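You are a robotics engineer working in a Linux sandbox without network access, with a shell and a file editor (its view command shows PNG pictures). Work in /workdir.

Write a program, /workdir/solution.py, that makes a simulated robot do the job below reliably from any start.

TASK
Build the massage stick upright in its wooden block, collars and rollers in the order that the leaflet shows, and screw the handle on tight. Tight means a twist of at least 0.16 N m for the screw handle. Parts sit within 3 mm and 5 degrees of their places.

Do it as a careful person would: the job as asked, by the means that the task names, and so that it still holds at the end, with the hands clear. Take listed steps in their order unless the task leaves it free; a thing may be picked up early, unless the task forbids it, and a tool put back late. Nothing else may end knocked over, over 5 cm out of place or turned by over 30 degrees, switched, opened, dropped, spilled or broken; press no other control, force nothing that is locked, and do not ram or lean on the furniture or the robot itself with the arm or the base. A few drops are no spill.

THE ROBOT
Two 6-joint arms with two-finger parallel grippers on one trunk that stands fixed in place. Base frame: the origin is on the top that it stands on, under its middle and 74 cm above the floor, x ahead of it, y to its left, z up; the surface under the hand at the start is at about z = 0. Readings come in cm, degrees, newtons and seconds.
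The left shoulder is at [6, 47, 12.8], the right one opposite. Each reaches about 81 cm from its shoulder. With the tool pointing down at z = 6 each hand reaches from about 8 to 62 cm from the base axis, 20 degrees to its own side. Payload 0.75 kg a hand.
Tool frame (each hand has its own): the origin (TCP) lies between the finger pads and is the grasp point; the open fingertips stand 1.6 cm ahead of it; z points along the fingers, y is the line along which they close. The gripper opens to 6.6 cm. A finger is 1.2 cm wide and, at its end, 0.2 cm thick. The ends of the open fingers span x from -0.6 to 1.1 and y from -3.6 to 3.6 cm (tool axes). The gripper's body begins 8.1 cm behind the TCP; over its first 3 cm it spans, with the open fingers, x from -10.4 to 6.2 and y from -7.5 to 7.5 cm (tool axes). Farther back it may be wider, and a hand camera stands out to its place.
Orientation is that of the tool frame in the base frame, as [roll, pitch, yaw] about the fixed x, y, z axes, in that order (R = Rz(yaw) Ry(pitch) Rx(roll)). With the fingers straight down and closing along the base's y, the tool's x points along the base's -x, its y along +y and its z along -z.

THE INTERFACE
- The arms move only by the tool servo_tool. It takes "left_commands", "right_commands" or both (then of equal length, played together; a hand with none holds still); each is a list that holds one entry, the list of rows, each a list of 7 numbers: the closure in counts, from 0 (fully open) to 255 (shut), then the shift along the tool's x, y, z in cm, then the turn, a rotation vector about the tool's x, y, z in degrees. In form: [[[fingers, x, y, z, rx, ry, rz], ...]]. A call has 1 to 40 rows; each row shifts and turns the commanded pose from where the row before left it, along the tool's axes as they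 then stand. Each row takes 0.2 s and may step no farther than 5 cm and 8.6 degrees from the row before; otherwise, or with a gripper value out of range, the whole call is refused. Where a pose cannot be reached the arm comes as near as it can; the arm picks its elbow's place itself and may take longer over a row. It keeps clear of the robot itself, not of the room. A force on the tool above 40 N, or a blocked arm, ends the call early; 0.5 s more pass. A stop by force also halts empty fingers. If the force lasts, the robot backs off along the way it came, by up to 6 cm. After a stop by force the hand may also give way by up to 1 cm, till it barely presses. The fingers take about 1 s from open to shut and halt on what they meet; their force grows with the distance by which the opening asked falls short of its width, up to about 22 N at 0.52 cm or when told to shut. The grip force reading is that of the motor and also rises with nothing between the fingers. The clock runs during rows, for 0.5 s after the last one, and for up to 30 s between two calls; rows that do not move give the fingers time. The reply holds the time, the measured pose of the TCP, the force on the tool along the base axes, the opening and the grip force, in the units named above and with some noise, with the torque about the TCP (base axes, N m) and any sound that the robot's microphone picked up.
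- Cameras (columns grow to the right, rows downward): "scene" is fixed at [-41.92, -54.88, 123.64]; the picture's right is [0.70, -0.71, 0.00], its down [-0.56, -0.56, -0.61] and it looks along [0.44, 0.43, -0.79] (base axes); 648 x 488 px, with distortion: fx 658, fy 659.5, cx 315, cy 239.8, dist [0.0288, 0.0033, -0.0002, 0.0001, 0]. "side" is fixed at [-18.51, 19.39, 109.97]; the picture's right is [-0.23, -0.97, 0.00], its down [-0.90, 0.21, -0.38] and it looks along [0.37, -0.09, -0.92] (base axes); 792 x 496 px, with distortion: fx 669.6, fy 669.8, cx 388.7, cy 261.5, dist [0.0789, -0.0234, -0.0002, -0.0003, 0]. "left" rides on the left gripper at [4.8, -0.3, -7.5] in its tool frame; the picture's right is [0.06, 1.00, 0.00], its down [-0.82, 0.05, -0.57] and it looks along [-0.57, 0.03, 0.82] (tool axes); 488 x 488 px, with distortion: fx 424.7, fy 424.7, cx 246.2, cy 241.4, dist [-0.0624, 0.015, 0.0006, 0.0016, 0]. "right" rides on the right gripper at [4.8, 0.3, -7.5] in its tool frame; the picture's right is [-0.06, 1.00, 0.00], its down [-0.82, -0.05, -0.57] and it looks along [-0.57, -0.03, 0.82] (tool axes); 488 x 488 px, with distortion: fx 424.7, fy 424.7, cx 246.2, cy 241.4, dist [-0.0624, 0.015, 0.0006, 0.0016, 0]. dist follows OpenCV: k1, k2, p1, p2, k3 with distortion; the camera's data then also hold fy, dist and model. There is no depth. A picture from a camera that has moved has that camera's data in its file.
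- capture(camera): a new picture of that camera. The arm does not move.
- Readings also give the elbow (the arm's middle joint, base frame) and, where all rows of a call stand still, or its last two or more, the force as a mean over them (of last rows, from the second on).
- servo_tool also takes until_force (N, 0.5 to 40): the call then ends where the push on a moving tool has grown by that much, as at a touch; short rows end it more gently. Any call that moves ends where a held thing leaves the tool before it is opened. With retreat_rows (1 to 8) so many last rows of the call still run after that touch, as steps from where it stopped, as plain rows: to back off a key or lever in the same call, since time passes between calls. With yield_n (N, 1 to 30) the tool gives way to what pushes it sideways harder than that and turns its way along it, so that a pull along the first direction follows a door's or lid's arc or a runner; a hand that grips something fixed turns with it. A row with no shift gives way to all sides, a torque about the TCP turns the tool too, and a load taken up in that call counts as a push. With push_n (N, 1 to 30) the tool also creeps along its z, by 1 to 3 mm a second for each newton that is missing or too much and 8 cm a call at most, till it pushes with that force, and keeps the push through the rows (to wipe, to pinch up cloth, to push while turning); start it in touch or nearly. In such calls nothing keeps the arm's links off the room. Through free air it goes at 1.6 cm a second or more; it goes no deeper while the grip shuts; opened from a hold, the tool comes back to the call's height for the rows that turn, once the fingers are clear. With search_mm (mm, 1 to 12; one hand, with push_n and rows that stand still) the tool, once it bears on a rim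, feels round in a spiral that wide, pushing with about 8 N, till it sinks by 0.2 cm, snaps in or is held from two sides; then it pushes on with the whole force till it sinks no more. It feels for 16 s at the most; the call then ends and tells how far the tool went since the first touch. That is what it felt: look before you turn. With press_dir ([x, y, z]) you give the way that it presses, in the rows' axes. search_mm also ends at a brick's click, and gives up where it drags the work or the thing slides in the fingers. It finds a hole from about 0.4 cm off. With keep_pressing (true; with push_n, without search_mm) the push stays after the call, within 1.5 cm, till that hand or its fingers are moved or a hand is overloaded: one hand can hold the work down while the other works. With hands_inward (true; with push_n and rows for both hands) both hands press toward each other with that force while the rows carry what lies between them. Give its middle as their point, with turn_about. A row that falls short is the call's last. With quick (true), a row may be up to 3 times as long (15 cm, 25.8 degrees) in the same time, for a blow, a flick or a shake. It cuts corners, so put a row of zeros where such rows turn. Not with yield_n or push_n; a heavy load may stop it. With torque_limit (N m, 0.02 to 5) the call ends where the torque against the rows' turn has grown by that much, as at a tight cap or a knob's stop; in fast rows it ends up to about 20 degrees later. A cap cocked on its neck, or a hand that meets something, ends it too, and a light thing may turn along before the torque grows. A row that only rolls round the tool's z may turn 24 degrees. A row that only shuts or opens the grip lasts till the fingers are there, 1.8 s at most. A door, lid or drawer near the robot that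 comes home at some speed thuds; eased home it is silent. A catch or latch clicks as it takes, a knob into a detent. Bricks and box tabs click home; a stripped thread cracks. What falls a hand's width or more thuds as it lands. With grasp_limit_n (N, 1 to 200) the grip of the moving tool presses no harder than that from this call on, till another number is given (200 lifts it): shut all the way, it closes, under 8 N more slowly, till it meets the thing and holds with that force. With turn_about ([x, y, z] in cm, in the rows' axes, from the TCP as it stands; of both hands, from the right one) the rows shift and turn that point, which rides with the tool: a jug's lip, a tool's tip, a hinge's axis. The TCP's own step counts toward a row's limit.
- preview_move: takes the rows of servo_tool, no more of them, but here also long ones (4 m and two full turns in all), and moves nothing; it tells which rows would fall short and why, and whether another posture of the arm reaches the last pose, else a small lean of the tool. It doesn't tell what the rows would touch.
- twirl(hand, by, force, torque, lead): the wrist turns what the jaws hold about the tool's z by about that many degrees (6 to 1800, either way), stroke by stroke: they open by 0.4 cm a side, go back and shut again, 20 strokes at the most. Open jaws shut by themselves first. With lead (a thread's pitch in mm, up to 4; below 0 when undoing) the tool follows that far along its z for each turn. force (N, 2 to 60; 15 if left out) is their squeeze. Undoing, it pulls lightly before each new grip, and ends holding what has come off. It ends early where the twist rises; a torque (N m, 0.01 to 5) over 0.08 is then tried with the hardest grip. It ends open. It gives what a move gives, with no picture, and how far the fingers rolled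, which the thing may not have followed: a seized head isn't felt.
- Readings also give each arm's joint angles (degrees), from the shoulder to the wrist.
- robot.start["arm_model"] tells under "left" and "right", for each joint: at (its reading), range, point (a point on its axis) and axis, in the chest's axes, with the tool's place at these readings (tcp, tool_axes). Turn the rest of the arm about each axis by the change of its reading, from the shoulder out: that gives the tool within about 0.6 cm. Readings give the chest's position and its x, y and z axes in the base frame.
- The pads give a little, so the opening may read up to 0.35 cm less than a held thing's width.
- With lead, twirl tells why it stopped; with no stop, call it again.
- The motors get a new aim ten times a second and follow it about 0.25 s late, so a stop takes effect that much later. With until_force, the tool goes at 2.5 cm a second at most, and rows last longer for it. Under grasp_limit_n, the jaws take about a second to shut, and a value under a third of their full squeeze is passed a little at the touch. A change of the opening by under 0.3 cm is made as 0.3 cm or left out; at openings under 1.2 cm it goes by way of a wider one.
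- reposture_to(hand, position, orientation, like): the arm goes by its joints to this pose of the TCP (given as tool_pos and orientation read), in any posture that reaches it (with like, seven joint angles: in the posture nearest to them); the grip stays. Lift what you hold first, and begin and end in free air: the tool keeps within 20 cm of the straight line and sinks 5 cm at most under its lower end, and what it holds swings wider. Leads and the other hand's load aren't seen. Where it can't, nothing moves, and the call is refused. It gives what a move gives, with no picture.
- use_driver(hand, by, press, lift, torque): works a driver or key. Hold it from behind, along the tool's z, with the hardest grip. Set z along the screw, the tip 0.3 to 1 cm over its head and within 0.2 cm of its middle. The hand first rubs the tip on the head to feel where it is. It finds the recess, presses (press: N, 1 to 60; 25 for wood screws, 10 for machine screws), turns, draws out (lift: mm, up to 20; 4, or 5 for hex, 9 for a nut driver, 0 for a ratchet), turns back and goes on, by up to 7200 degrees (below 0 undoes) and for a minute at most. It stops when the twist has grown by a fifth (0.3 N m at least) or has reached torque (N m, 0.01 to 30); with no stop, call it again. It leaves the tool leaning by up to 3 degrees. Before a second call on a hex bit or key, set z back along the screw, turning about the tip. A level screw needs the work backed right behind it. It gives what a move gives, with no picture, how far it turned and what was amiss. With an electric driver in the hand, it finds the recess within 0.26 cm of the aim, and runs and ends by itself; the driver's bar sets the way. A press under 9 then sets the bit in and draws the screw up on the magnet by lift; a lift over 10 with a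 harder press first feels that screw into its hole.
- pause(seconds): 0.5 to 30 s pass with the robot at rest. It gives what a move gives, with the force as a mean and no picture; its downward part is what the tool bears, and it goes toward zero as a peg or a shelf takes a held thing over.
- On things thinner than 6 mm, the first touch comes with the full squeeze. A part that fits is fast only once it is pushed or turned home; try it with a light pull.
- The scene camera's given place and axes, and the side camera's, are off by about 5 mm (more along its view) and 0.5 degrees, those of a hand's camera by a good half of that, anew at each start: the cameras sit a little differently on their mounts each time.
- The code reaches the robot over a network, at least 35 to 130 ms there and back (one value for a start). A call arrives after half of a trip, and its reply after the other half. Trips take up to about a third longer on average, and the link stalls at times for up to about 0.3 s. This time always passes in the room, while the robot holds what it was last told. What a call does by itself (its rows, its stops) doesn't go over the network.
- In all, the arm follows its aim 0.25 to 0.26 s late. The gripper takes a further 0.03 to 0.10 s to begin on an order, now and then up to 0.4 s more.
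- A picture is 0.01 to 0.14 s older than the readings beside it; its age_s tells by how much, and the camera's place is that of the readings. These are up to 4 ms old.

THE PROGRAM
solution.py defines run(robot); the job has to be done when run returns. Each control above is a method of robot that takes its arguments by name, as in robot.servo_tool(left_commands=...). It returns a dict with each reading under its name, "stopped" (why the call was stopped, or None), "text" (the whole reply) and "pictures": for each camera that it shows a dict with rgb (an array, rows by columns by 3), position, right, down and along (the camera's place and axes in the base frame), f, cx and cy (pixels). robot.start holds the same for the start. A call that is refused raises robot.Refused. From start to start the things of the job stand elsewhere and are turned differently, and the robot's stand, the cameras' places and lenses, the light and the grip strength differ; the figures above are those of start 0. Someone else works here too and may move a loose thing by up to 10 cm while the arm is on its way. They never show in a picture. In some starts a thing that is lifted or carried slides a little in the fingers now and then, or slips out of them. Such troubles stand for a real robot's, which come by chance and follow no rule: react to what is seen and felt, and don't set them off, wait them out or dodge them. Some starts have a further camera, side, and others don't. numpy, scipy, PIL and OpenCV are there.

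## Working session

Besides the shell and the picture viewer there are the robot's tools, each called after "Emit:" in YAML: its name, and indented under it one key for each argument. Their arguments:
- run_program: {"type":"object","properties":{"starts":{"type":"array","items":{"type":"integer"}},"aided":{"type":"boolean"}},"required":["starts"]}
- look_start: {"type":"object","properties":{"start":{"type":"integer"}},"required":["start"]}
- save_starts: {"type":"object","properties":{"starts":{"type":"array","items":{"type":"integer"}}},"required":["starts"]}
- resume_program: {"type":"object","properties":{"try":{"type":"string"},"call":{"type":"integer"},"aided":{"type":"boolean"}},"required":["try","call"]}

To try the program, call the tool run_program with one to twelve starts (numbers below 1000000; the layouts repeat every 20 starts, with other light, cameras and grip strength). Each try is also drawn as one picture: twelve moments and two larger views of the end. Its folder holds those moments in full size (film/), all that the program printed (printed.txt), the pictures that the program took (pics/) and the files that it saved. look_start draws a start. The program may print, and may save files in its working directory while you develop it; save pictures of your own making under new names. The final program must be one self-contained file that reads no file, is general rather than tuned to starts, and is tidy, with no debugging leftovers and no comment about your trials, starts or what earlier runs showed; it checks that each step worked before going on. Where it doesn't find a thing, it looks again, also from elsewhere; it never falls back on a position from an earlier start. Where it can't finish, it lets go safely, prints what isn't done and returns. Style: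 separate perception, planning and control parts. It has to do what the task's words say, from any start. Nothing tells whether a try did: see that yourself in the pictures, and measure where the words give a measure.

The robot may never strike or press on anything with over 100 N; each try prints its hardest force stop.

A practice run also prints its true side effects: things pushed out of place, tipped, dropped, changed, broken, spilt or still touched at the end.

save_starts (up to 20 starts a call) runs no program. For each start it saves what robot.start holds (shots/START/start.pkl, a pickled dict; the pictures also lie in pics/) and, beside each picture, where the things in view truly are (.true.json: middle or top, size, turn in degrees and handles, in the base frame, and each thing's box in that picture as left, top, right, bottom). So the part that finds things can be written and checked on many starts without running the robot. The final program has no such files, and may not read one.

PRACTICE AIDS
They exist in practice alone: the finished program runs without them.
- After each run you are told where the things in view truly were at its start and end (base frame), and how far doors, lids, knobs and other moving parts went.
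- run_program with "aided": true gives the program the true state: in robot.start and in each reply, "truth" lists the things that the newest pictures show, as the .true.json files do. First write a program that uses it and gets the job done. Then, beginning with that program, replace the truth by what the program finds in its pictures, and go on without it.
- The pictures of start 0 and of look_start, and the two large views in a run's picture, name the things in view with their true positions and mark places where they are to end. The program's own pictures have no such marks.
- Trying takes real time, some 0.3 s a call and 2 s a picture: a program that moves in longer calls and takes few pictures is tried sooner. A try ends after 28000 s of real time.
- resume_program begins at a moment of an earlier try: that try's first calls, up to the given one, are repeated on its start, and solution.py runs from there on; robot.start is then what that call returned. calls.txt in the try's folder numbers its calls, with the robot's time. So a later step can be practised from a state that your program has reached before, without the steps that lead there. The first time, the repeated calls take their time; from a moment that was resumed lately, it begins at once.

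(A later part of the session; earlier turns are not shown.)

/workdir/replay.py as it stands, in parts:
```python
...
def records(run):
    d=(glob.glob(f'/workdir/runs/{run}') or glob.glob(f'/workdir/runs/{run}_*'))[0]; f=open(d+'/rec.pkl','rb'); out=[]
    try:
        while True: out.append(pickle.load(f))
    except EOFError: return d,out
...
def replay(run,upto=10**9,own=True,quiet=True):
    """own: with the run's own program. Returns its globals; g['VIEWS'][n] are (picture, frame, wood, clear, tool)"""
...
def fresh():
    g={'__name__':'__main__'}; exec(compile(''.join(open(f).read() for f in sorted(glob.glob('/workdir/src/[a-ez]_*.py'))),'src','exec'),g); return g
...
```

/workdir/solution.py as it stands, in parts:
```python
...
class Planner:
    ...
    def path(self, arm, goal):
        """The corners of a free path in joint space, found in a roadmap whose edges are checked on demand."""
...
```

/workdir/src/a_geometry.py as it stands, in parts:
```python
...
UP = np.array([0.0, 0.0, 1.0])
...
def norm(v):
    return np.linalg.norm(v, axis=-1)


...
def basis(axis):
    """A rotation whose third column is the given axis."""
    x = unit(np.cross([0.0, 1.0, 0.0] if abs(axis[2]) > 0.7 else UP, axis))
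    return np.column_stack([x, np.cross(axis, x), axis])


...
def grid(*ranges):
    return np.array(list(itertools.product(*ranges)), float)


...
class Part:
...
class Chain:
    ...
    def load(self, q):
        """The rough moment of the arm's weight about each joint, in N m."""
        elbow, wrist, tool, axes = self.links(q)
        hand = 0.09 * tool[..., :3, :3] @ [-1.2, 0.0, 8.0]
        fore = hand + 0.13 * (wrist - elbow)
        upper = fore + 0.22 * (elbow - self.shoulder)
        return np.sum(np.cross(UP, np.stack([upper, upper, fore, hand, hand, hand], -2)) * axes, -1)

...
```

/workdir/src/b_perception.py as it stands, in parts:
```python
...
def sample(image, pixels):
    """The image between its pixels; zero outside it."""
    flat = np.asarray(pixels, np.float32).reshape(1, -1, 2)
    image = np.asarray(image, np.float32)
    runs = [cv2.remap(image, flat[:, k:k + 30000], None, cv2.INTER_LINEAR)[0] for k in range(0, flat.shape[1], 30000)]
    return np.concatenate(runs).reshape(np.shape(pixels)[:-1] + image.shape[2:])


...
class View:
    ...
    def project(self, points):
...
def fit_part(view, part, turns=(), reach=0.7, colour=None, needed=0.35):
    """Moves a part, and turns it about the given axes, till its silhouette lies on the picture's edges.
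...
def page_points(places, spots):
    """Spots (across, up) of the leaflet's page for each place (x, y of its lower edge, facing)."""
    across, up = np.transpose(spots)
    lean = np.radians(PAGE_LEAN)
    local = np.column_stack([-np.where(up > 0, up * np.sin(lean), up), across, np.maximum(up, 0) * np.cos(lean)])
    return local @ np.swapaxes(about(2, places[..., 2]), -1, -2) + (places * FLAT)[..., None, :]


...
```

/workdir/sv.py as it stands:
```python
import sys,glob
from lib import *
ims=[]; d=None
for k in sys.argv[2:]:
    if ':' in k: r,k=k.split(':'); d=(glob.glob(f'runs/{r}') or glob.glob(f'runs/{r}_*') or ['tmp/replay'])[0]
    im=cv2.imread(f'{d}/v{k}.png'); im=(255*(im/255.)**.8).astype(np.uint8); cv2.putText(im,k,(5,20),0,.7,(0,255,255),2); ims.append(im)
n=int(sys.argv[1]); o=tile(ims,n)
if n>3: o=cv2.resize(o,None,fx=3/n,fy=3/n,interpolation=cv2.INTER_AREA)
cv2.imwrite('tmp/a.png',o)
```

```bash
cd /workdir; grep -n "stud\|ON \|SETBACK\|on stack\|collar\[.*err\|GAP\|SEATED\|foot" runs/015_start3/log.txt | grep -v load | cut -c1-200; grep "regrip\|twist" runs/015_start3/log.txt | cut -c1-230 | (head -8; echo; tail -14)
```

```text
25:[44] foot 0.96 [13.4  0.6  7.4] [0.0, 0.0, 0.73, 0.89, 0.83, 0.0, 0.86, 0.0, 0.0, 0.0, 0.0, 0.73, 0.79, 0.78, 0.0, 0.82, 0.0, 0.0]
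35:[44]   foot foot[13.   0.1  7.4][0. 0. 1.]q1.00 3.00
78:[64]     stud [13.1   0.15 28.  ] [0.1  0.05 0.  ] 0.72
99:[83]     on stack 0.89 [-0.01  0.01 -0.11] 1.00
100:[83] ON collar
114:[96]     stud [13.12  0.1  28.  ] [ 0.03 -0.05  0.  ] 0.66
139:[119]     on stack 0.80 [-0.04  0.04  0.06] 0.94
140:[119] ON knobbly
154:[132]     stud [13.05  0.15 28.  ] [-0.07  0.05  0.  ] 0.77
176:[152]     on stack 0.94 [0.05 0.06 0.07] 1.00
177:[152] ON smooth
192:[166]     stud [13.15  0.2  28.  ] [0.1  0.05 0.  ] 0.41
212:[185]     on stack 0.91 [ 0.03 -0.03 -0.04] 0.89
213:[185] ON ribbed
228:[199]     stud [13.15  0.17 28.  ] [ 0.   -0.02  0.  ] 0.62
250:[220]     on stack 0.80 [-0.01  0.01 -0.19] 0.88
251:[220] ON ribbed
266:[234]     stud [13.2  0.2 28. ] [0.05 0.02 0.  ] 0.58
289:[256]     on stack 0.58 [ 0.02 -0.01 -0.2 ] 1.00
290:[256] ON smooth
306:[271]     stud [13.15  0.17 28.  ] [-0.05 -0.02  0.  ] 0.57
329:[293]     on stack 0.64 [ 0.04 -0.01 -0.07] 0.23
331:[295]     on stack 0.88 [ 0.05  0.01 -0.13] 0.66
332:[295] ON knobbly
347:[309]     stud [13.12  0.25 28.  ] [-0.03  0.08  0.  ] 0.70
364:[325]     on stack 0.52 [0.15 0.02 0.41] 0.92
365:[325] ON collar
379:[338]     stud [13.2   0.07 28.  ] [ 0.07 -0.18  0.  ] 0.65
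380:[338]     collar collar[13.19  0.07 26.25][0. 0. 1.]q1.00 err[-0.31  0.07  0.15] tilt 0
398:[353]    SEATED? [12.91 -0.13 27.56] [([13.3, -0.3, 32.7], -46.0, 1)] [([13.5, 0.0, 14.6], -90.0, 0)]
400:[355]    GAP 1.20 [([13.3, -0.3, 32.7], -45.0, 1)] [([13.5, 0.0, 14.6], -90.0, 0)]
402:[356] SETBACK the handle did not go onto the stud
405:[358]     stud [13.2   0.07 28.  ] [0. 0. 0.] 0.63
406:[358]     collar collar[13.22  0.09 26.31][0. 0. 1.]q1.00 err[-0.28  0.09  0.21] tilt 0
427:[376]    SEATED? [13.11 -0.04 27.2 ] [([13.5, -0.3, 32.2], -30.0, 0)] [([13.5, -0.2, 14.6], -90.0, 0)]
429:[378]    GAP 1.05 [([13.5, -0.3, 32.2], -30.0, 0)] [([13.5, -0.2, 14.6], -90.0, 0)]
431:[381]     foot foot[13.44  0.18  7.41][0. 0. 1.]q0.65 foot[13.   0.1  7.4][0. 0. 1.]q1.00
528:[560] GAP 0.12 [([13.4, 0.0, 31.5], -34.0, 0)] [([13.4, 0.0, 14.6], -99.0, 0)]
[394]     regrip handle[13.16 -0.13 32.32][ 0.01 -0.02  1.  ]q0.91 [-0.08 -0.2   0.22] [([13.4, -0.2, 32.2], -94.0, 0)] [([13.4, -0.1, 14.6], -101.0, 0)] [([13.5, -0.1, 2.3], -90.0, 0)]
[397]       twist [0.04 0.07] 0.02 [1.1 3.2 0.8] 2.83 2.9
[400]     regrip handle[12.92 -0.26 32.34][-0.   -0.01  1.  ]q0.93 [-0.32 -0.33  0.02] [([13.2, -0.3, 32.2], -177.0, 1)] [([13.3, -0.1, 14.6], -101.0, 1)] [([13.5, -0.1, 2.3], -90.0, 0)]
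[403]       twist [ 0.05 -0.05] -0.10 [0.8 1.8 2.8] 2.83 2.9
[406]     regrip handle[13.25  0.08 32.17][ 0.01 -0.01  1.  ]q0.90 [ 0.01  0.02 -0.18] [([13.5, 0.0, 32.2], 99.0, 0)] [([13.5, 0.0, 14.6], -101.0, 0)] [([13.5, 0.0, 2.3], -90.0, 0)]
[409]       twist [0.05 0.06] 0.01 [1.8 3.7 2.6] 2.83 2.9
[412]     regrip handle[13.2   0.15 32.07][ 0.02 -0.01  1.  ]q0.90 [-0.04  0.08 -0.1 ] [([13.5, 0.1, 32.1], 15.0, 0)] [([13.5, 0.0, 14.6], -101.0, 0)] [([13.5, 0.0, 2.3], -90.0, 0)]
[416]       twist [0.08 0.13] 0.04 [2.  3.  2.6] 2.85 2.9
```

View /workdir/runs/015_start3/film.png

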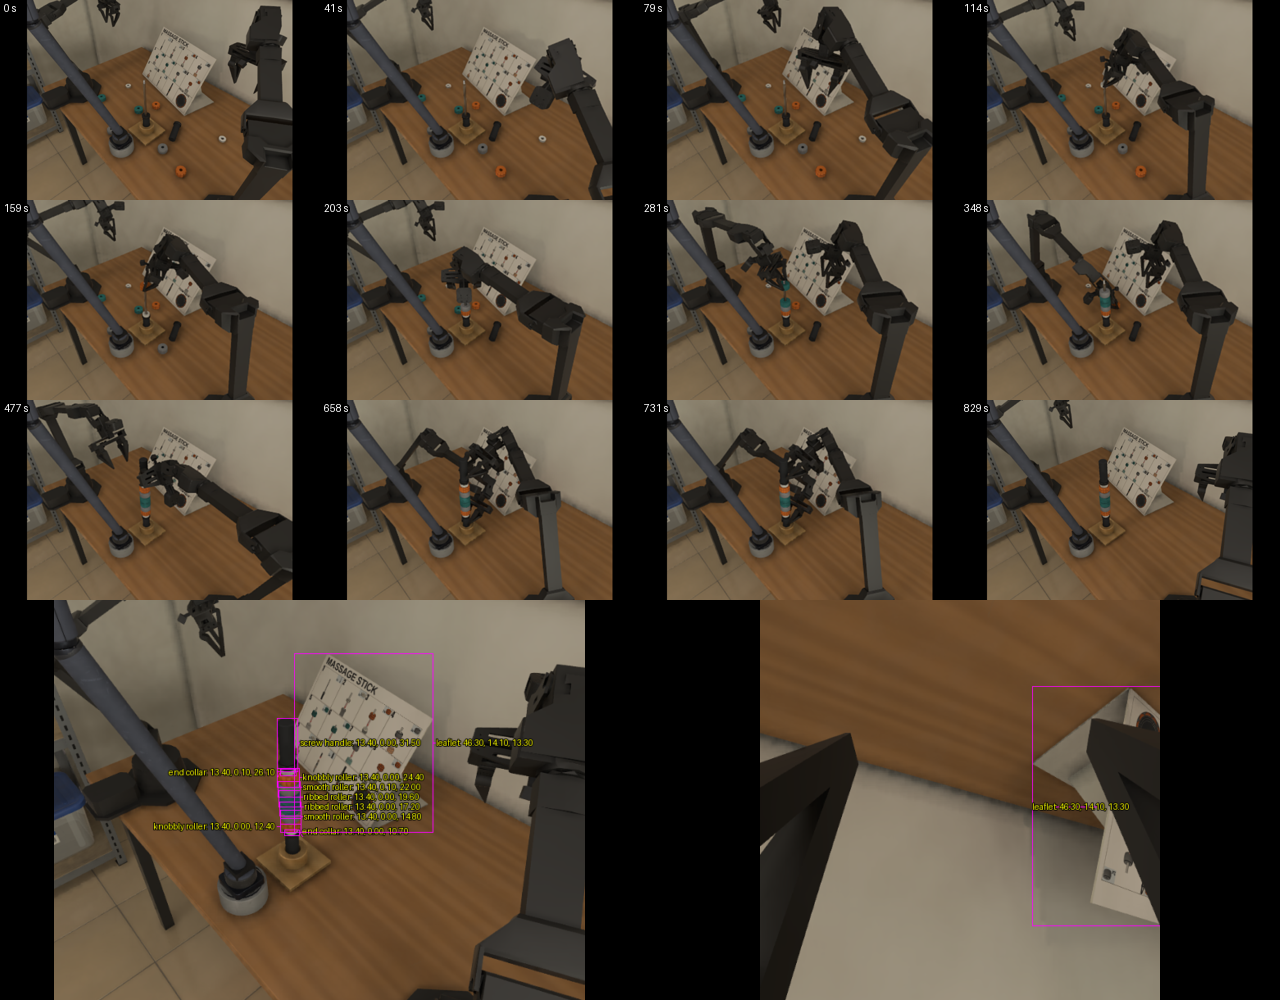

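```bash
cd /workdir && for s in 3 8; do grep "regrip\|twist\|STOP" runs/015_start$s/log.txt | cut -c1-200 | tail -14; echo; done; grep twist runs/015_start8/log.txt | awk '{print $3,$4,$5,$6}' | tr '\n' ';' | cut -c1-1200; echo; python3 - <<'EOF'
import os,glob
for d in sorted(glob.glob('runs/01[15]_*')):
    fs=sorted(glob.glob(d+'/pics/*.png'),key=os.path.getmtime)
    if not fs: continue
    t0=os.path.getmtime(d+'/solution.py')
    print(d,int(t0%100000),len(fs),[(os.path.basename(f)[:3],int(os.path.getmtime(f)-t0)) for f in fs[::10]])
EOF
python3 sv.py 3 015_start3:355 378 560 015_start8:419 699 015_start3:166
```

```text
[520]       twist [0.02 0.13] -0.03 [2.1 2.8 1.8] 2.85 2.88
[523]     regrip handle[13.29  0.19 31.56][ 0.02 -0.01  1.  ]q0.88 [ 0.05  0.12 -0.18] [([13.6, 0.1, 31.6], -51.0, 0)] [([13.5, 0.1, 14.6], -99.0, 0)] [([13.5, 0.0, 2.3], -90.0, 0)]
[526]       twist [0.06 0.07] 0.01 [1.6 2.9 2. ] 2.85 2.88
[529]     regrip handle[13.28  0.19 31.59][ 0.02 -0.01  1.  ]q0.82 [0.05 0.13 0.03] [([13.5, 0.1, 31.6], -136.0, 0)] [([13.5, 0.1, 14.6], -99.0, 0)] [([13.5, 0.0, 2.3], -90.0, 0)]
[532]       twist [0.07 0.17] 0.02 [0.5 4.2 1.2] 2.85 2.88
[535]     regrip handle[13.29  0.21 31.46][ 0.02 -0.01  1.  ]q0.92 [ 0.06  0.14 -0.13] [([13.6, 0.1, 31.6], 141.0, 0)] [([13.5, 0.1, 14.6], -99.0, 0)] [([13.5, 0.0, 2.3], -90.0, 0)]
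[538]       twist [0.06 0.05] -0.01 [0.9 4.7 2.8] 2.83 2.88
[541]     regrip handle[13.2   0.15 31.48][ 0.02 -0.01  1.  ]q0.92 [-0.03  0.08  0.02] [([13.5, 0.1, 31.5], 56.0, 0)] [([13.4, 0.0, 14.6], -99.0, 0)] [([13.5, 0.0, 2.3], -90.0, 0)]
[544]       twist [0.21 0.24] 0.15 [1.7 1.1 4.8] 2.85 2.88
[547]     regrip handle[13.08  0.17 31.54][ 0.01 -0.01  1.  ]q0.86 [-0.15  0.1   0.05] [([13.3, 0.1, 31.5], -26.0, 0)] [([13.4, 0.1, 14.6], -99.0, 0)] [([13.5, 0.0, 2.3], -90.0, 0)]
[550]       twist [0.27 0.29] 0.21 [3.9 5.4 7. ] 2.83 2.88
[551]       twist [0.28 0.31] 0.22 [2.5 5.2 7.2] 2.83 2.88
[552]       twist [0.33 0.31] 0.25 [2.6 5.3 6.9] 2.83 2.88
[553]       twist [0.36 0.34] 0.28 [2.7 6.9 4.9] 2.85 2.88

[677]     regrip handle[13.66 10.36 31.5 ][0.02 0.01 1.  ]q0.89 [0.25 0.29 0.02] [([13.8, 10.3, 31.5], -5.0, 1)] [([13.6, 10.0, 14.6], -96.0, 1)] [([13.5, 9.9, 2.3], -90.0, 0)]
[680] STOPPED stopped in row 13 (right hand): the torque grew by the amount asked; the commanded pose is now the measured one
[680]       twist [-0.29 -0.28] -0.36 [ 0.1  0.4 -4.1] 2.84 2.87
[681] STOPPED stopped in row 1 (right hand): the torque grew by the amount asked; the commanded pose is now the measured one
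[681]       twist [-0.1  -0.15] -0.22 [ 0.7  1.3 -0.9] 2.84 2.86
[682] STOPPED stopped in row 1 (right hand): the torque grew by the amount asked; the commanded pose is now the measured one
[682]       twist [-0.21 -0.2 ] -0.28 [-0.5 -0.3 -2.4] 2.83 2.87
[683] STOPPED stopped in row 1 (right hand): the torque grew by the amount asked; the commanded pose is now the measured one
[683]       twist [-0.19 -0.24] -0.31 [-0.7 -0.6 -3.3] 2.83 2.87
[686]     regrip handle[13.32 10.32 31.52][0.   0.01 1.  ]q0.96 [-0.09  0.25  0.03] [([13.4, 10.3, 31.5], -53.0, 1)] [([13.5, 10.1, 14.6], -96.0, 1)] [([13.5, 9.9, 2.3], -90.0, 0)]
[689]       twist [0.39 0.31] 0.24 [2.8 6.8 7.3] 2.84 2.86
[690]       twist [0.35 0.37] 0.29 [1.6 7.9 6.5] 2.84 2.86
[691]       twist [0.32 0.29] 0.22 [2.6 7.7 5.6] 2.84 2.86
[692]       twist [0.5  0.42] 0.35 [1.6 7.3 5.8] 2.85 2.86

[0.05 0.1 ] 0.06;[ 0.03 -0.05] -0.10;[ 0.08 -0.03] -0.03;[0.08 0.07] 0.04 [2.4;[ 0.08 -0.03] -0.03;[0.06 0.05] -0.01 [1.2;[ 0.1 -0.08] -0.08;[ 0.11 -0.08] -0.07;[0.08 0.1 ] 0.00;[0.09 0.12] 0.01 [0.9;[0.1 0.15] 0.02 [1.7;[0.04 0.02] -0.04 [0.1;[0.05 0.11] -0.03 [1.4;[0.07 0.01] -0.03 [1.3;[0.07 0.07] -0.01 [1.5;[0.06 0.11] -0.02 [1.;[0.04 0.08] -0.03 [1.7;[0.06 0.07] -0.01 [0.7;[ 0.04 -0.06] -0.13;[ 0.09 -0.07] -0.13;[ 0.06 -0.09] -0.14;[0.05 0.12] -0.01 [0.7;[0.07 0.11] 0.01 [1.7;[ 0.1 -0.05] -0.11;[0.03 0.08] -0.04 [1.3;[0.05 0.13] -0.01 [0.;[0.08 0.11] 0.02 [0.6;[0.12 0.14] 0.05 [1.4;[0.04 0.06] -0.03 [0.7;[0.05 0.05] -0.02 [1.2;[0.05 0.12] -0.01 [1.7;[0.06 0.15] 0.00 [1.8;[0.07 0.03] -0.04 [0.6;[0.12 0.08] 0.01 [1.7;[0.07 0.12] 0.01 [0.7;[0.08 0.12] 0.01 [1.7;[0.06 0.07] -0.01 [1.5;[0.08 0.11] 0.01 [1.1;[0.09 0.17] 0.02 [1.5;[0.07 0.02] -0.06 [1.5;[-0.29 -0.28] -0.36 [;[-0.1 -0.15] -0.22 [;[-0.21 -0.2 ] -0.28;[-0.19 -0.24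] -0.31 [-0.7;[0.39 0.31] 0.24 [2.8;[0.35 0.37] 0.29 [1.6;[0.32 0.29] 0.22 [2.6;[0.5 0.42] 0.35 [1.6;

runs/011_start1 65705 34 [('090', -1798965705), ('036', -1798965705), ('012', -1798965705), ('083', -1798965705)]
runs/011_start12 65704 34 [('090', -1798965704), ('015', -1798965704), ('053', -1798965704), ('072', -1798965704)]
runs/011_start18 65705 34 [('090', -1798965705), ('036', -1798965705), ('018', -1798965705), ('083', -1798965705)]
runs/011_start6 65705 34 [('090', -1798965705), ('036', -1798965705), ('018', -1798965705), ('083', -1798965705)]
runs/015_start3 67869 103 [('573', -1798967869), ('141', -1798967869), ('443', -1798967869), ('220', -1798967869), ('216', -1798967869), ('366', -1798967869), ('456', -1798967869), ('399', -1798967869), ('199', -1798967869), ('083', -1798967869), ('252', -1798967869)]
runs/015_start8 67870 141 [('088', -1798967870), ('576', -1798967870), ('109', -1798967870), ('400', -1798967870), ('054', -1798967870), ('011', -1798967870), ('288', -1798967870), ('638', -1798967870), ('359', -1798967870), ('426', -1798967870), ('129', -1798967870), ('398', -1798967870), ('481', -1798967870), ('396', -1798967870), ('045', -1798967870)]
```

View /workdir/tmp/a.png

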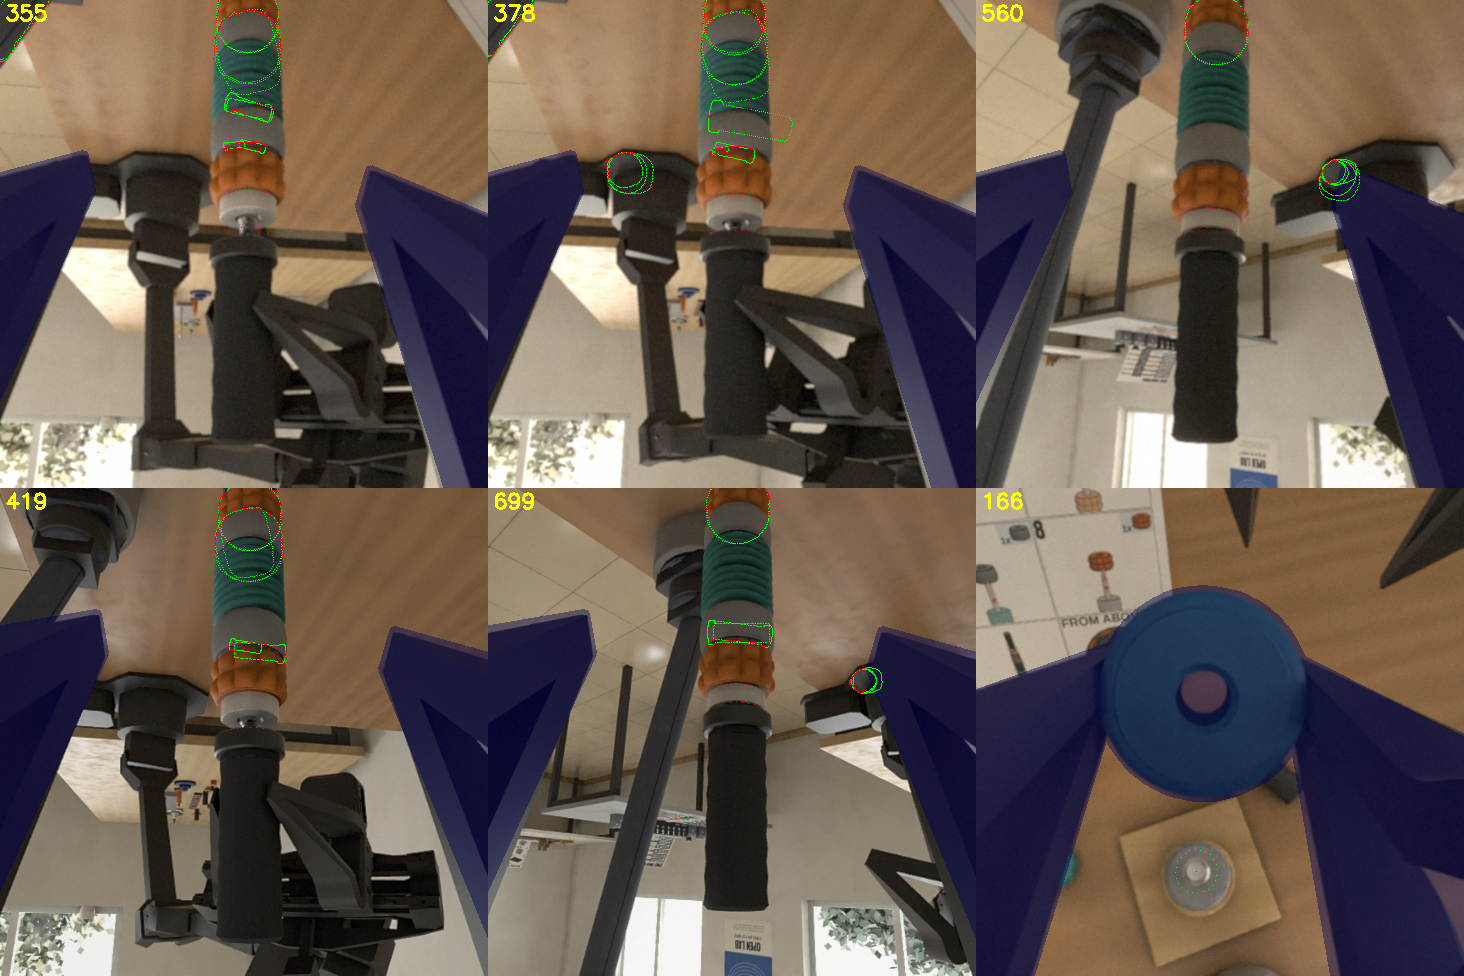

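```bash
cd /workdir && sed -n 376,398p runs/015_start3/log.txt | cut -c1-200; sed -n 404,427p runs/015_start3/log.txt | cut -c1-200; sed -n 20,75p runs/015_start8/log.txt | cut -c1-170; python3 - <<'EOF'
import cv2,numpy as np
from replay import records
ims=[]
for r,ns in (('015_start3',(355,378,560)),('015_start8',(419,699))):
    d,rec=records(r)
    for n in ns:
        im=list(rec[n][2]['pictures'].values())[0]['rgb'][160:290,185:315,::-1]
        ims.append(cv2.resize((255*(im/255.)**.7).astype(np.uint8),None,fx=3.6,fy=3.6,interpolation=cv2.INTER_CUBIC))
ims.append(0*ims[0])
cv2.imwrite('tmp/a.png',np.vstack([np.hstack(ims[:3]),np.hstack(ims[3:])]))
EOF
```

```text
[335]     grip 2.83
[337]     travel right [10.66  2.53 34.39] [ 67.  23.  57.  51.  79. 110.] miss [-0.14  0.01 -0.38]
[338]     load handle[1.07 0.02 0.2 ][ 0.87 -0.01 -0.49]q0.81 was [1.16 0.   0.03] err[-0.26  0.13 -0.27] tilt 7
[338]     stud [13.2   0.07 28.  ] [ 0.07 -0.18  0.  ] 0.65
[338]     collar collar[13.19  0.07 26.25][0. 0. 1.]q1.00 err[-0.31  0.07  0.15] tilt 0
[338]     by collar [13.19  0.07 28.  ]
[339]       settle [-0.09 -0.32  0.26] [-0.12 -0.53  0.18 -0.06  0.4   0.18]
[340]       creep [-0.01 -0.    0.  ] 0.91 lag 0.07 [2.8 4.7 1.8]
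[341]       creep [-0.02  0.05  0.  ] 0.72 lag 0.38 [2.3 2.4 0.3]
[342]       creep [-0.02  0.07  0.  ] 0.07 lag 0.23 [2.9 3.6 0.4]
[343]     load handle[0.94 0.03 0.3 ][ 0.87 -0.01 -0.49]q0.84 was [1.07 0.02 0.2 ] err[-0.35  0.17 -0.48] tilt 1
[344]       creep [-0.01 -0.02  0.  ] 0.54 lag 0.14 [3.  3.6 1.2]
[345]       creep [-0.04 -0.04  0.  ] 0.10 lag 0.00 [3.1 3.3 1.6]
[346]       creep [-0.04 -0.04  0.  ] 0.09 lag 0.13 [1.8 4.1 0.7]
[347]       creep [-0.03 -0.03  0.  ] -0.01 lag 0.16 [2.  3.9 0.2]
[347]    over [([13.6, -0.1, 33.8], -47.0, 1)] [([13.5, 0.0, 14.6], -90.0, 0)]
[348]       creep [ 0.02  0.07 -0.  ] 1.60 lag 0 [2.1 3.1 1.4]
[349]       creep [-0.02  0.05  0.  ] 1.40 lag 0.04 [2.2 3.9 1.7]
[350]       creep [-0.07  0.05  0.  ] 1.00 lag 0 [3.2 3.5 1.3]
[351]       creep [ 0.06  0.1  -0.  ] 1.05 lag 0.30 [ 0.9  2.3 -0.1]
[352]       creep [ 0.19  0.1  -0.  ] 1.06 lag 0.56 [1.2 1.2 0.2]
[353]       creep [ 0.27  0.2  -0.  ] 1.05 lag 0.80 [-1.9 -2.6 -0.9]
[353]    SEATED? [12.91 -0.13 27.56] [([13.3, -0.3, 32.7], -46.0, 1)] [([13.5, 0.0, 14.6], -90.0, 0)]
[358]     load handle[0.94 0.03 0.27][ 0.87 -0.01 -0.49]q0.82 was [0.94 0.03 0.3 ] err[-0.28  0.08 -0.34] tilt 7
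[358]     stud [13.2   0.07 28.  ] [0. 0. 0.] 0.63
[358]     collar collar[13.22  0.09 26.31][0. 0. 1.]q1.00 err[-0.28  0.09  0.21] tilt 0
[358]     by collar [13.22  0.09 28.  ]
[359]       settle [-0.55 -0.28  0.42] [ 0.35 -0.92  0.78  0.32 -0.05 -0.14]
[360]       settle [-0.17 -0.04  0.38] [ 0.09 -0.37  0.01  0.32 -0.19  0.01]
[361]       creep [ 0.03 -0.03  0.  ] 0.73 lag 0.02 [3.4 4.  2.5]
[362]       creep [0.13 0.06 0.  ] 0.26 lag 0.04 [3.  5.2 0.8]
[363]       creep [ 0.04 -0.06  0.  ] -0.01 lag 0.07 [2.9 5.1 1.4]
[364]     load handle[0.99 0.03 0.2 ][ 0.87 -0.01 -0.49]q0.86 was [0.94 0.03 0.27] err[-0.33  0.15 -0.3 ] tilt 1
[365]       creep [ 0.03 -0.08  0.  ] 0.61 lag 0.04 [3.4 5.  1. ]
[366]       creep [ 0.01 -0.05  0.  ] 0.13 lag 0 [2.1 4.7 1. ]
[367]       creep [ 0.01 -0.09  0.  ] 0.05 lag 0.09 [3.8 5.  1. ]
[367]    over [([13.5, 0.0, 33.7], -30.0, 1)] [([13.5, 0.0, 14.6], -90.0, 0)]
[368]       creep [ 0.04 -0.03 -0.  ] 1.91 lag 0.01 [3.6 4.5 1. ]
[369]       creep [ 0.05  0.01 -0.  ] 1.63 lag 0 [2.  4.3 1.6]
[370]       creep [ 0.02 -0.02 -0.  ] 1.43 lag 0.05 [3.5 4.9 0.2]
[371]       creep [-0.01  0.02  0.  ] 1.29 lag 0.16 [1.9 4.3 0.8]
[372]       creep [-0.   -0.01  0.  ] 1.05 lag 0.18 [2.1 4.3 1.1]
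[373]       creep [-0.04 -0.03  0.  ] 0.71 lag 0.09 [2.5 5.2 0.7]
[374]       creep [-0.02  0.01  0.  ] 0.70 lag 0.33 [3.1 4.5 3.6]
[375]       creep [ 0.09  0.13 -0.  ] 0.70 lag 0.57 [0.3 1.  1.7]
[376]       creep [ 0.09  0.13 -0.  ] 0.70 lag 0.82 [1.3 0.5 2.1]
[376]    SEATED? [13.11 -0.04 27.2 ] [([13.5, -0.3, 32.2], -30.0, 0)] [([13.5, -0.2, 14.6], -90.0, 0)]
[43]     travel right [ 12. -18.  36.] [ 73.   8.  57.   9. 121.  57.] miss [0.27 0.17 0.03]
[44] calib 52 size [1.87 0.82 1.37 0.25] xy med/90 [0.03 0.05] range% 0.51
[44]     [-0.82  0.62 -0.2   1.9   0.3  -0.78 -0.    0.01  0.02  0.2  -0.02 -0.   -0.38 -0.07  0.03 -0.38  0.23  0.06]
[44]     [-0.02  0.38  0.42  0.11  0.58  0.23 -0.    0.01  0.07  0.38  0.4   0.   -0.13 -0.29  0.28 -0.15 -0.11  0.  ]
[44] leaflet [ 28.6   33.65 183.9 ] 0.43
[44] foot 0.97 [14.2  9.4  7.4] [0.0, 0.7, 0.86, 0.8, 0.73, 0.98, 0.87, 0.65, 0.83, 0.0, 0.0, 0.0, 0.0, 0.65, 0.0, 0.8, 0.0, 0.0]
[44]   part smooth[ 5.02 20.9   1.2 ][0. 0. 1.]q1.00
[44]   part collar[15.53 33.03  0.5 ][0. 0. 1.]q0.94
[44]   part collar[11.45 27.6   0.5 ][0. 0. 1.]q0.98
[44]   part smooth[25.2   9.38  1.2 ][0. 0. 1.]q1.00
[44]   part ribbed[-3.74 17.1   1.2 ][0. 0. 1.]q1.00
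[44]   part ribbed[18.87 -2.03  1.2 ][0. 0. 1.]q1.00
[44]   part knobbly[-3.55  8.7   1.2 ][0. 0. 1.]q1.00
[44]   part knobbly[  5.24 -16.31   1.2 ][0. 0. 1.]q0.93
[44]   part handle[ 14.31 -17.15   1.65][-0.63  0.77 -0.  ]q0.99
[44]   foot foot[13.14  9.86  7.4 ][0. 0. 1.]q1.00 3.00
[44] panel [ 5. 23.] 0.94 0.94
[45]     travel left [21.27 42.8  35.34] [ -1. -31.  91. -12. 104.  34.] miss [-0.15 -0.27 -0.28]
[46] panel [ 5. 23.] 0.94 0.94
[46] panel [ 5. 23.] 0.55 0.55
[47]     travel left [17.8  35.69 35.34] [-60. -30.  90.  14. 105. -35.] miss [0.28 0.19 0.21]
[48] panel [ 5. 23.] 0.94 0.94
[48] panel [ 5. 23.] 0.55 0.55
[48] panel [ 5. 23.] 0.83 0.83
[49]     travel left [27.58 38.28 43.11] [  20.  -41.  103.  -55.   72. -126.] miss [-0.02 -0.08  0.32]
[50] panel [ 5. 23.] 0.94 0.94
[50] panel [ 5. 23.] 0.55 0.55
[50] panel [ 5. 23.] 0.83 0.83
[50] panel [ 5. 23.] 0.65 0.65
[51]     travel left [18.48 25.71 35.34] [-73. -14.  81.  16. 101. -48.] miss [ 0.    0.11 -0.08]
[53]     travel left [21.95 32.82 35.34] [-44. -23.  87.   2.  97.  -4.] miss [-0.09 -0.35 -0.28]
[55]     travel left [17.65 17.83 35.34] [-80.   4.  65.  20. 108. -74.] miss [0.26 0.13 0.4 ]
[57]     travel left [25.39 18.43 43.11] [-89.   1.  76.  71.  97. 104.] miss [-0.11  0.41 -0.04]
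[59]     travel right [24.53  3.8  36.3 ] [  84.   15.   87. -104.   41.  -75.] miss [ 0.05 -0.03 -0.42]
[60] SETBACK the leaflet could not be read
[63]     travel right [ 24.3  -36.42  35.67] [ 30. -22.  85.  -0. 100.   0.] miss [-0.42  0.03  0.49]
[64]     travel left [29. 32. 36.] [-46. -21.  89.  18.  81. 150.] miss [-0.09 -0.2  -0.06]
[66]     travel left [21. 26. 36.] [-96. -16.  99.  61. 100.  93.] miss [ 0.11 -0.07 -0.15]
[68]     travel left [21. 14. 36.] [-92. -11.  98.  61.  67. 105.] miss [ 0.07 -0.18  0.48]
[70]     travel left [17. 10. 36.] [-75.   4.  65.   2.  86. 175.] miss [ 0.04  0.02 -0.11]
[73]     travel left [25.  2. 36.] [ -52.   18.   58.  -42.   75. -122.] miss [-0.11  0.11  0.17]
[75]     travel left [29. 12. 36.] [-48.  37.  17. -25. 127. -93.] miss [ 0.04 -0.04 -0.06]
[77]     travel left [12.  6. 36.] [ -68.   12.   59.  -30.   90. -124.] miss [-0.16  0.15  0.39]
[79]     travel left [12. 26. 36.] [-49.  -9.  79. -32. 117. -83.] miss [-0.22 -0.01 -0.36]
[81]     travel left [15. 18. 36.] [-69.  11.  54.  -8. 123. -43.] miss [ 0.27 -0.28  0.09]
[83]     travel left [24.3  36.46 35.67] [-30. -22.  85.   0. 100.  -0.] miss [-0.17  0.38 -0.  ]
[84]     travel right [ 29. -32.  36.] [  46.  -21.   89.  -18.   81. -150.] miss [ 0.23  0.13 -0.61]
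[86]     travel right [ 21. -26.  36.] [ 96. -16.  99. -61. 100. -93.] miss [ 0.09  0.06 -0.  ]
[88]     travel right [ 21. -14.  36.] [  92.  -11.   98.  -61.   67. -105.] miss [-0.12  0.1   0.64]
[90]     travel right [ 17. -10.  36.] [  75.    4.   65.   -2.   86. -175.] miss [-0.07 -0.36 -0.07]
[93]     travel right [25. -2. 36.] [ 52.  18.  58.  42.  75. 122.] miss [0.08 0.24 0.21]
[95]     travel right [ 29. -12.  36.] [ 47.  37.  18.  25. 127.  93.] miss [-0.02 -0.2  -0.04]
[97]     travel right [12. -6. 36.] [ 68.  12.  59.  30.  90. 124.] miss [-0.44 -0.05  0.67]
[99]     travel right [ 12. -26.  36.] [ 49.  -9.  79.  32. 117.  83.] miss [ 0.14  0.19 -0.53]
[101]     travel right [ 15. -18.  36.] [ 69.  11.  54.   8. 123.  43.] miss [0.35 0.15 0.24]
[102] calib 98 size [1.92 0.95 1.34 0.22] xy med/90 [0.03 0.06] range% 0.51
```

View /workdir/tmp/a.png

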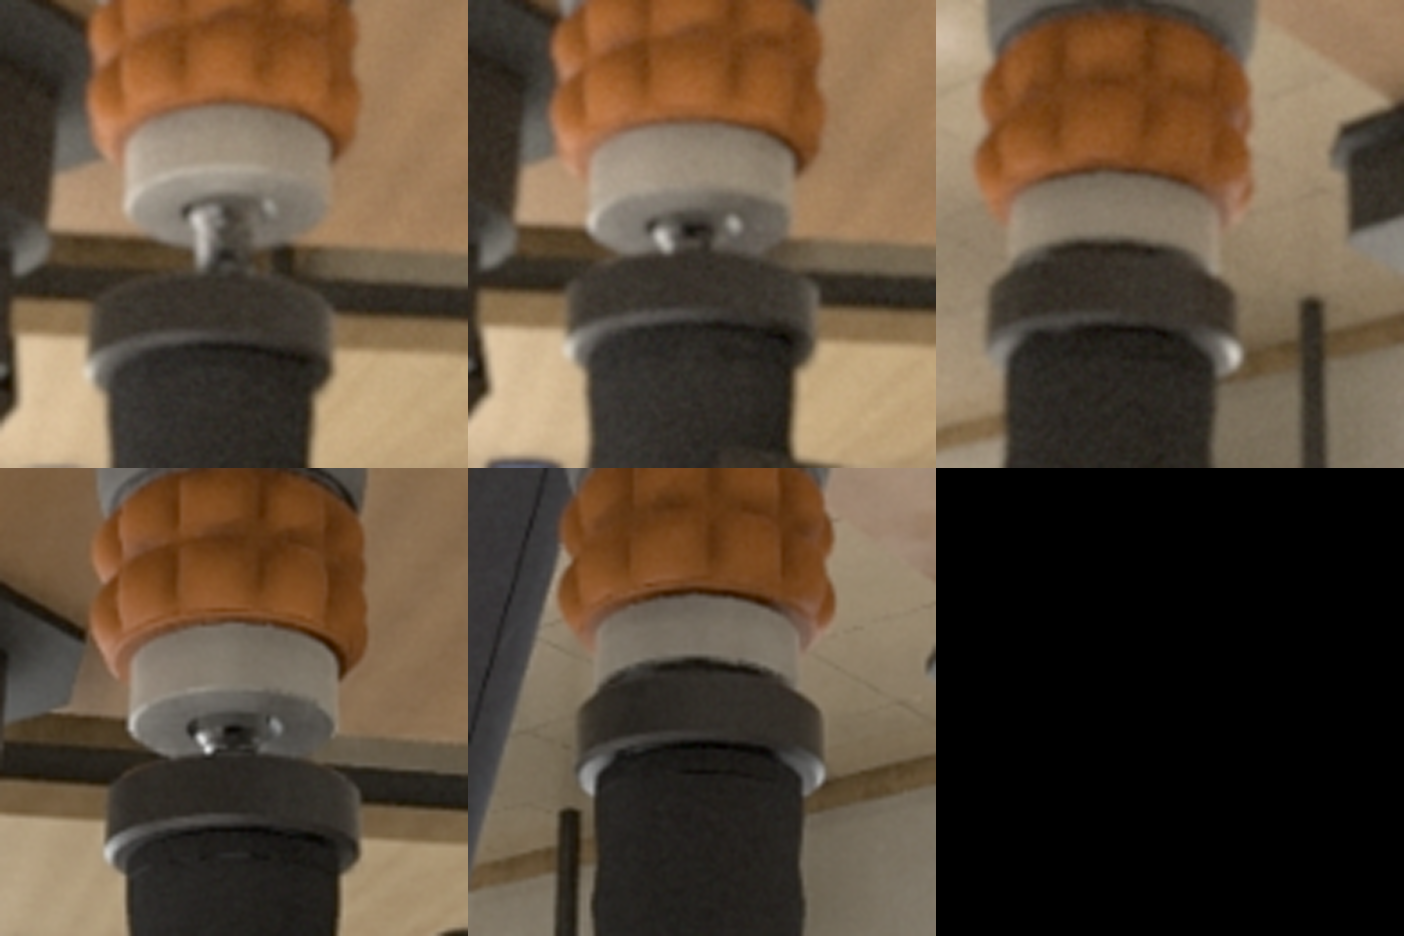

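```bash
cd /workdir && python3 sv.py 3 015_start3:338 343 400 015_start8:46 48 50; grep "load handle\|collar collar\|over" runs/015_start8/log.txt | cut -c1-170
```

```text
[400]     load handle[ 1.4  -0.01 -0.13][ 0.88  0.   -0.47]q0.94 was [ 1.19  0.   -0.06] err[-0.09  0.05 -0.14] tilt 7
[400]     collar collar[13.3  10.02 26.17][0. 0. 1.]q1.00 err[-0.2   0.02  0.07] tilt 0
[407]     load handle[ 1.47 -0.01 -0.17][ 0.88  0.   -0.47]q0.89 was [ 1.4  -0.01 -0.13] err[-0.15  0.08 -0.05] tilt 1
[410]    over [([13.5, 10.0, 33.2], -52.0, 1)] [([13.5, 10.0, 14.6], -90.0, 0)]
```

View /workdir/tmp/a.png

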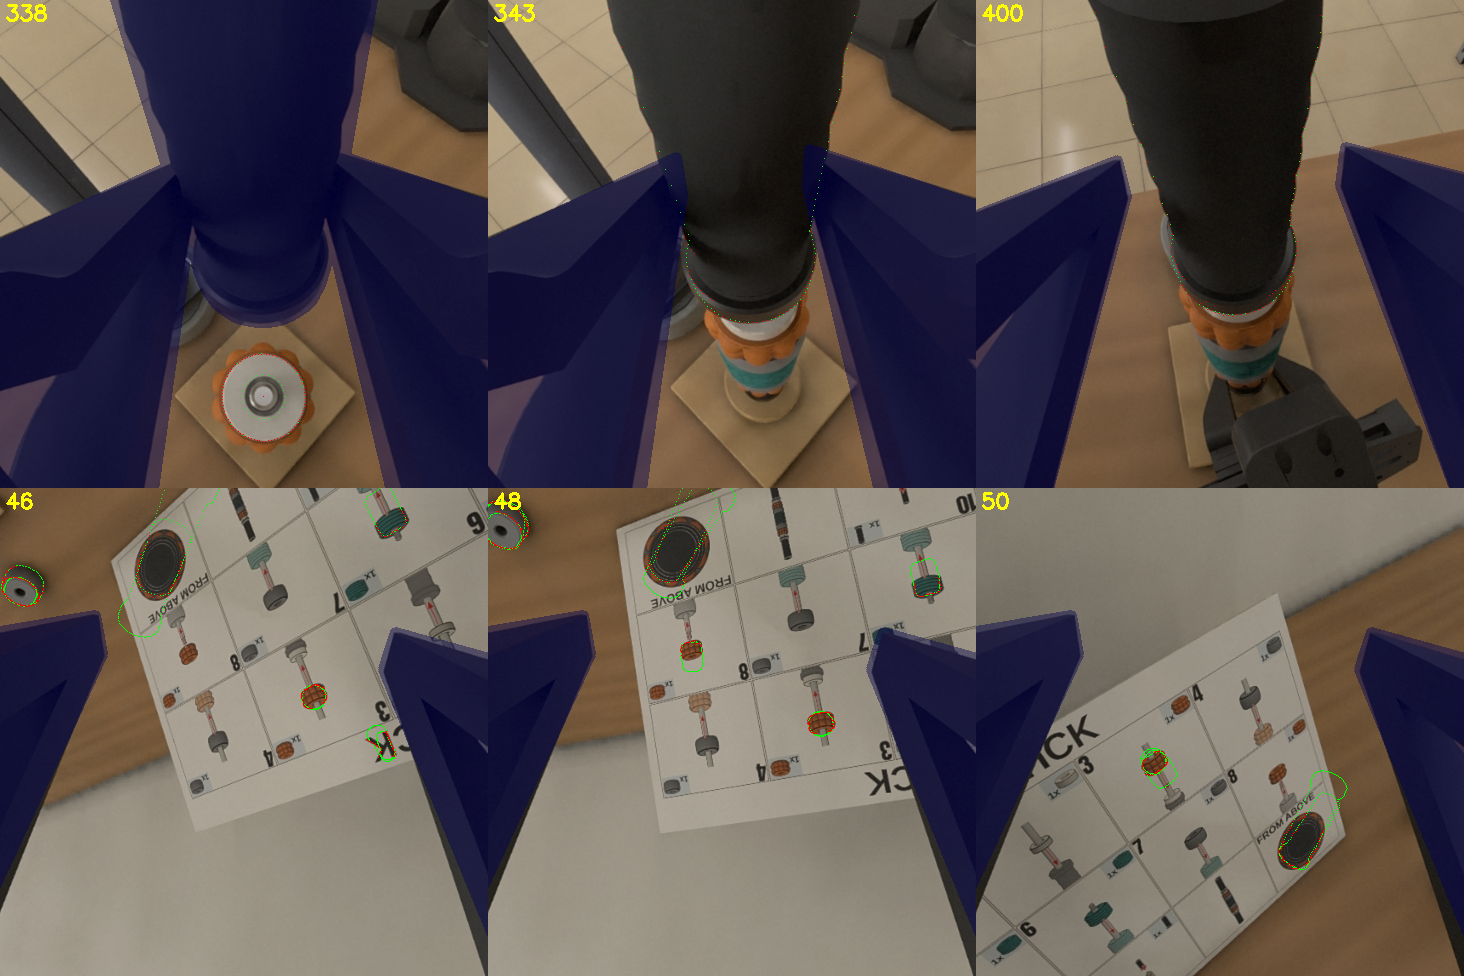

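```bash
cd /workdir && cat > tmp/u1.py <<'EOF'
import sys; sys.path.insert(0,'.')
from replay import *
import pickle
for r in ('015_start3','015_start8'):
    g=replay(r); V={n:v for n,v in g['VIEWS'].items()}
    T={n:g['REC'][n][2].get('truth') for n in V}
    pickle.dump((V,T),open(f'tmp/{r}.pkl','wb')); print(r,len(V),max(V))
EOF
python3 tmp/u1.py 2>&1 | tail -4; cat > tmp/u2.py <<'EOF'
import sys; sys.path.insert(0,'.')
from replay import *
G=fresh(); vw=view; globals().update(G)
out=[]
for r,n in (('015_start3',560),('015_start8',699)):
    V,T=pickle.load(open(f'tmp/{r}.pkl','rb')); v=vw(G,{'VIEWS':V},n)
    t=[t for t in T[n] if 'screw' in t['name']][0]
    f=fit_part(v,Part('handle',np.array(t['centre']),UP),basis(UP).T[:2]); print(f,t)
    zs=np.arange(-4.5,4.6,0.2); rs=np.arange(1.1,2.1,0.005); R=[]
    for z in zs:
        c=f.centre+z*f.axis; s=v.position-c; s-=f.axis*(s@f.axis); d=norm(s); s/=d; a=np.cross(f.axis,s); rr=[]
        for side in (-1,1):
            P=c+rs[:,None]*((rs/d)[:,None]*s+side*np.sqrt(1-(rs/d)**2)[:,None]*a)
            p=sample(v.grey,v.project(P)); gr=np.maximum(p[16:]-p[:-16],0)**4; rr.append((gr*rs[8:-8]).sum()/gr.sum())
        R.append(np.mean(rr))
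    out.append(R)
for z,a,b in zip(zs,*out): print(f'{z:.1f} {a:.3f} {b:.3f}',end=' | ')
V,T=pickle.load(open('tmp/015_start8.pkl','rb')); ims=[]
for n in (48,50):
    v=vw(G,{'VIEWS':V},n); place=np.array([27.85,40.3,184.])
    sp=grid(np.arange(32,-2,-0.05),np.arange(-23,23,0.05))[:,::-1]
    ims.append(sample(v.rgb,v.project(page_points(place,sp))).reshape(680,920,3)[:,:,::-1])
cv2.imwrite('tmp/a.png',np.hstack(ims)*1.5)
EOF
python3 tmp/u2.py
```

```text
The stick is built and its handle is tight.
015_start3 97 560
The stick is built and its handle is tight.
015_start8 135 699
Part(kind='handle', centre=array([13.04,  0.09, 31.35]), axis=array([-0.03, -0.03,  1.  ]), quality=0.7720588235294118) {'name': 'screw handle', 'centre': [13.4, 0.0, 31.5], 'size': [3.6, 3.6, 9.4], 'yaw': -34.0, 'tilt': 0, 'foot_top_z': [26.8, 36.2]}
Part(kind='handle', centre=array([13.47, 10.05, 31.45]), axis=array([-0.03, -0.04,  1.  ]), quality=0.8602941176470589) {'name': 'screw handle', 'centre': [13.5, 10.0, 31.5], 'size': [3.6, 3.6, 9.4], 'yaw': -59.0, 'tilt': 0, 'foot_top_z': [26.8, 36.2]}
-4.5 1.762 1.741 | -4.3 1.766 1.752 | -4.1 1.775 1.742 | -3.9 1.599 1.481 | -3.7 1.526 1.477 | -3.5 1.481 1.481 | -3.3 1.485 1.469 | -3.1 1.484 1.507 | -2.9 1.480 1.680 | -2.7 1.466 1.682 | -2.5 1.429 1.579 | -2.3 1.435 1.458 | -2.1 1.453 1.556 | -1.9 1.478 1.589 | -1.7 1.481 1.601 | -1.5 1.465 1.604 | -1.3 1.439 1.588 | -1.1 1.429 1.558 | -0.9 1.450 1.578 | -0.7 1.479 1.588 | -0.5 1.487 1.606 | -0.3 1.478 1.626 | -0.1 1.457 1.606 | 0.1 1.443 1.589 | 0.3 1.450 1.484 | 0.5 1.638 1.467 | 0.7 1.652 1.489 | 0.9 1.503 1.492 | 1.1 1.463 1.474 | 1.3 1.456 1.596 | 1.5 1.430 1.548 | 1.7 1.454 1.460 | 1.9 1.483 1.481 | 2.1 1.500 1.495 | 2.3 1.483 1.473 | 2.5 1.459 1.455 | 2.7 1.437 1.437 | 2.9 1.457 1.457 | 3.1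 1.482 1.475 | 3.3 1.503 1.497 | 3.5 1.497 1.486 | 3.7 1.473 1.463 | 3.9 1.450 1.446 | 4.1 1.447 1.448 | 4.3 1.471 1.473 | 4.5 1.494 1.512 | [ WARN:0@0.781] global loadsave.cpp:1063 imwrite_ Unsupported depth image for selected encoder is fallbacked to CV_8U.
```

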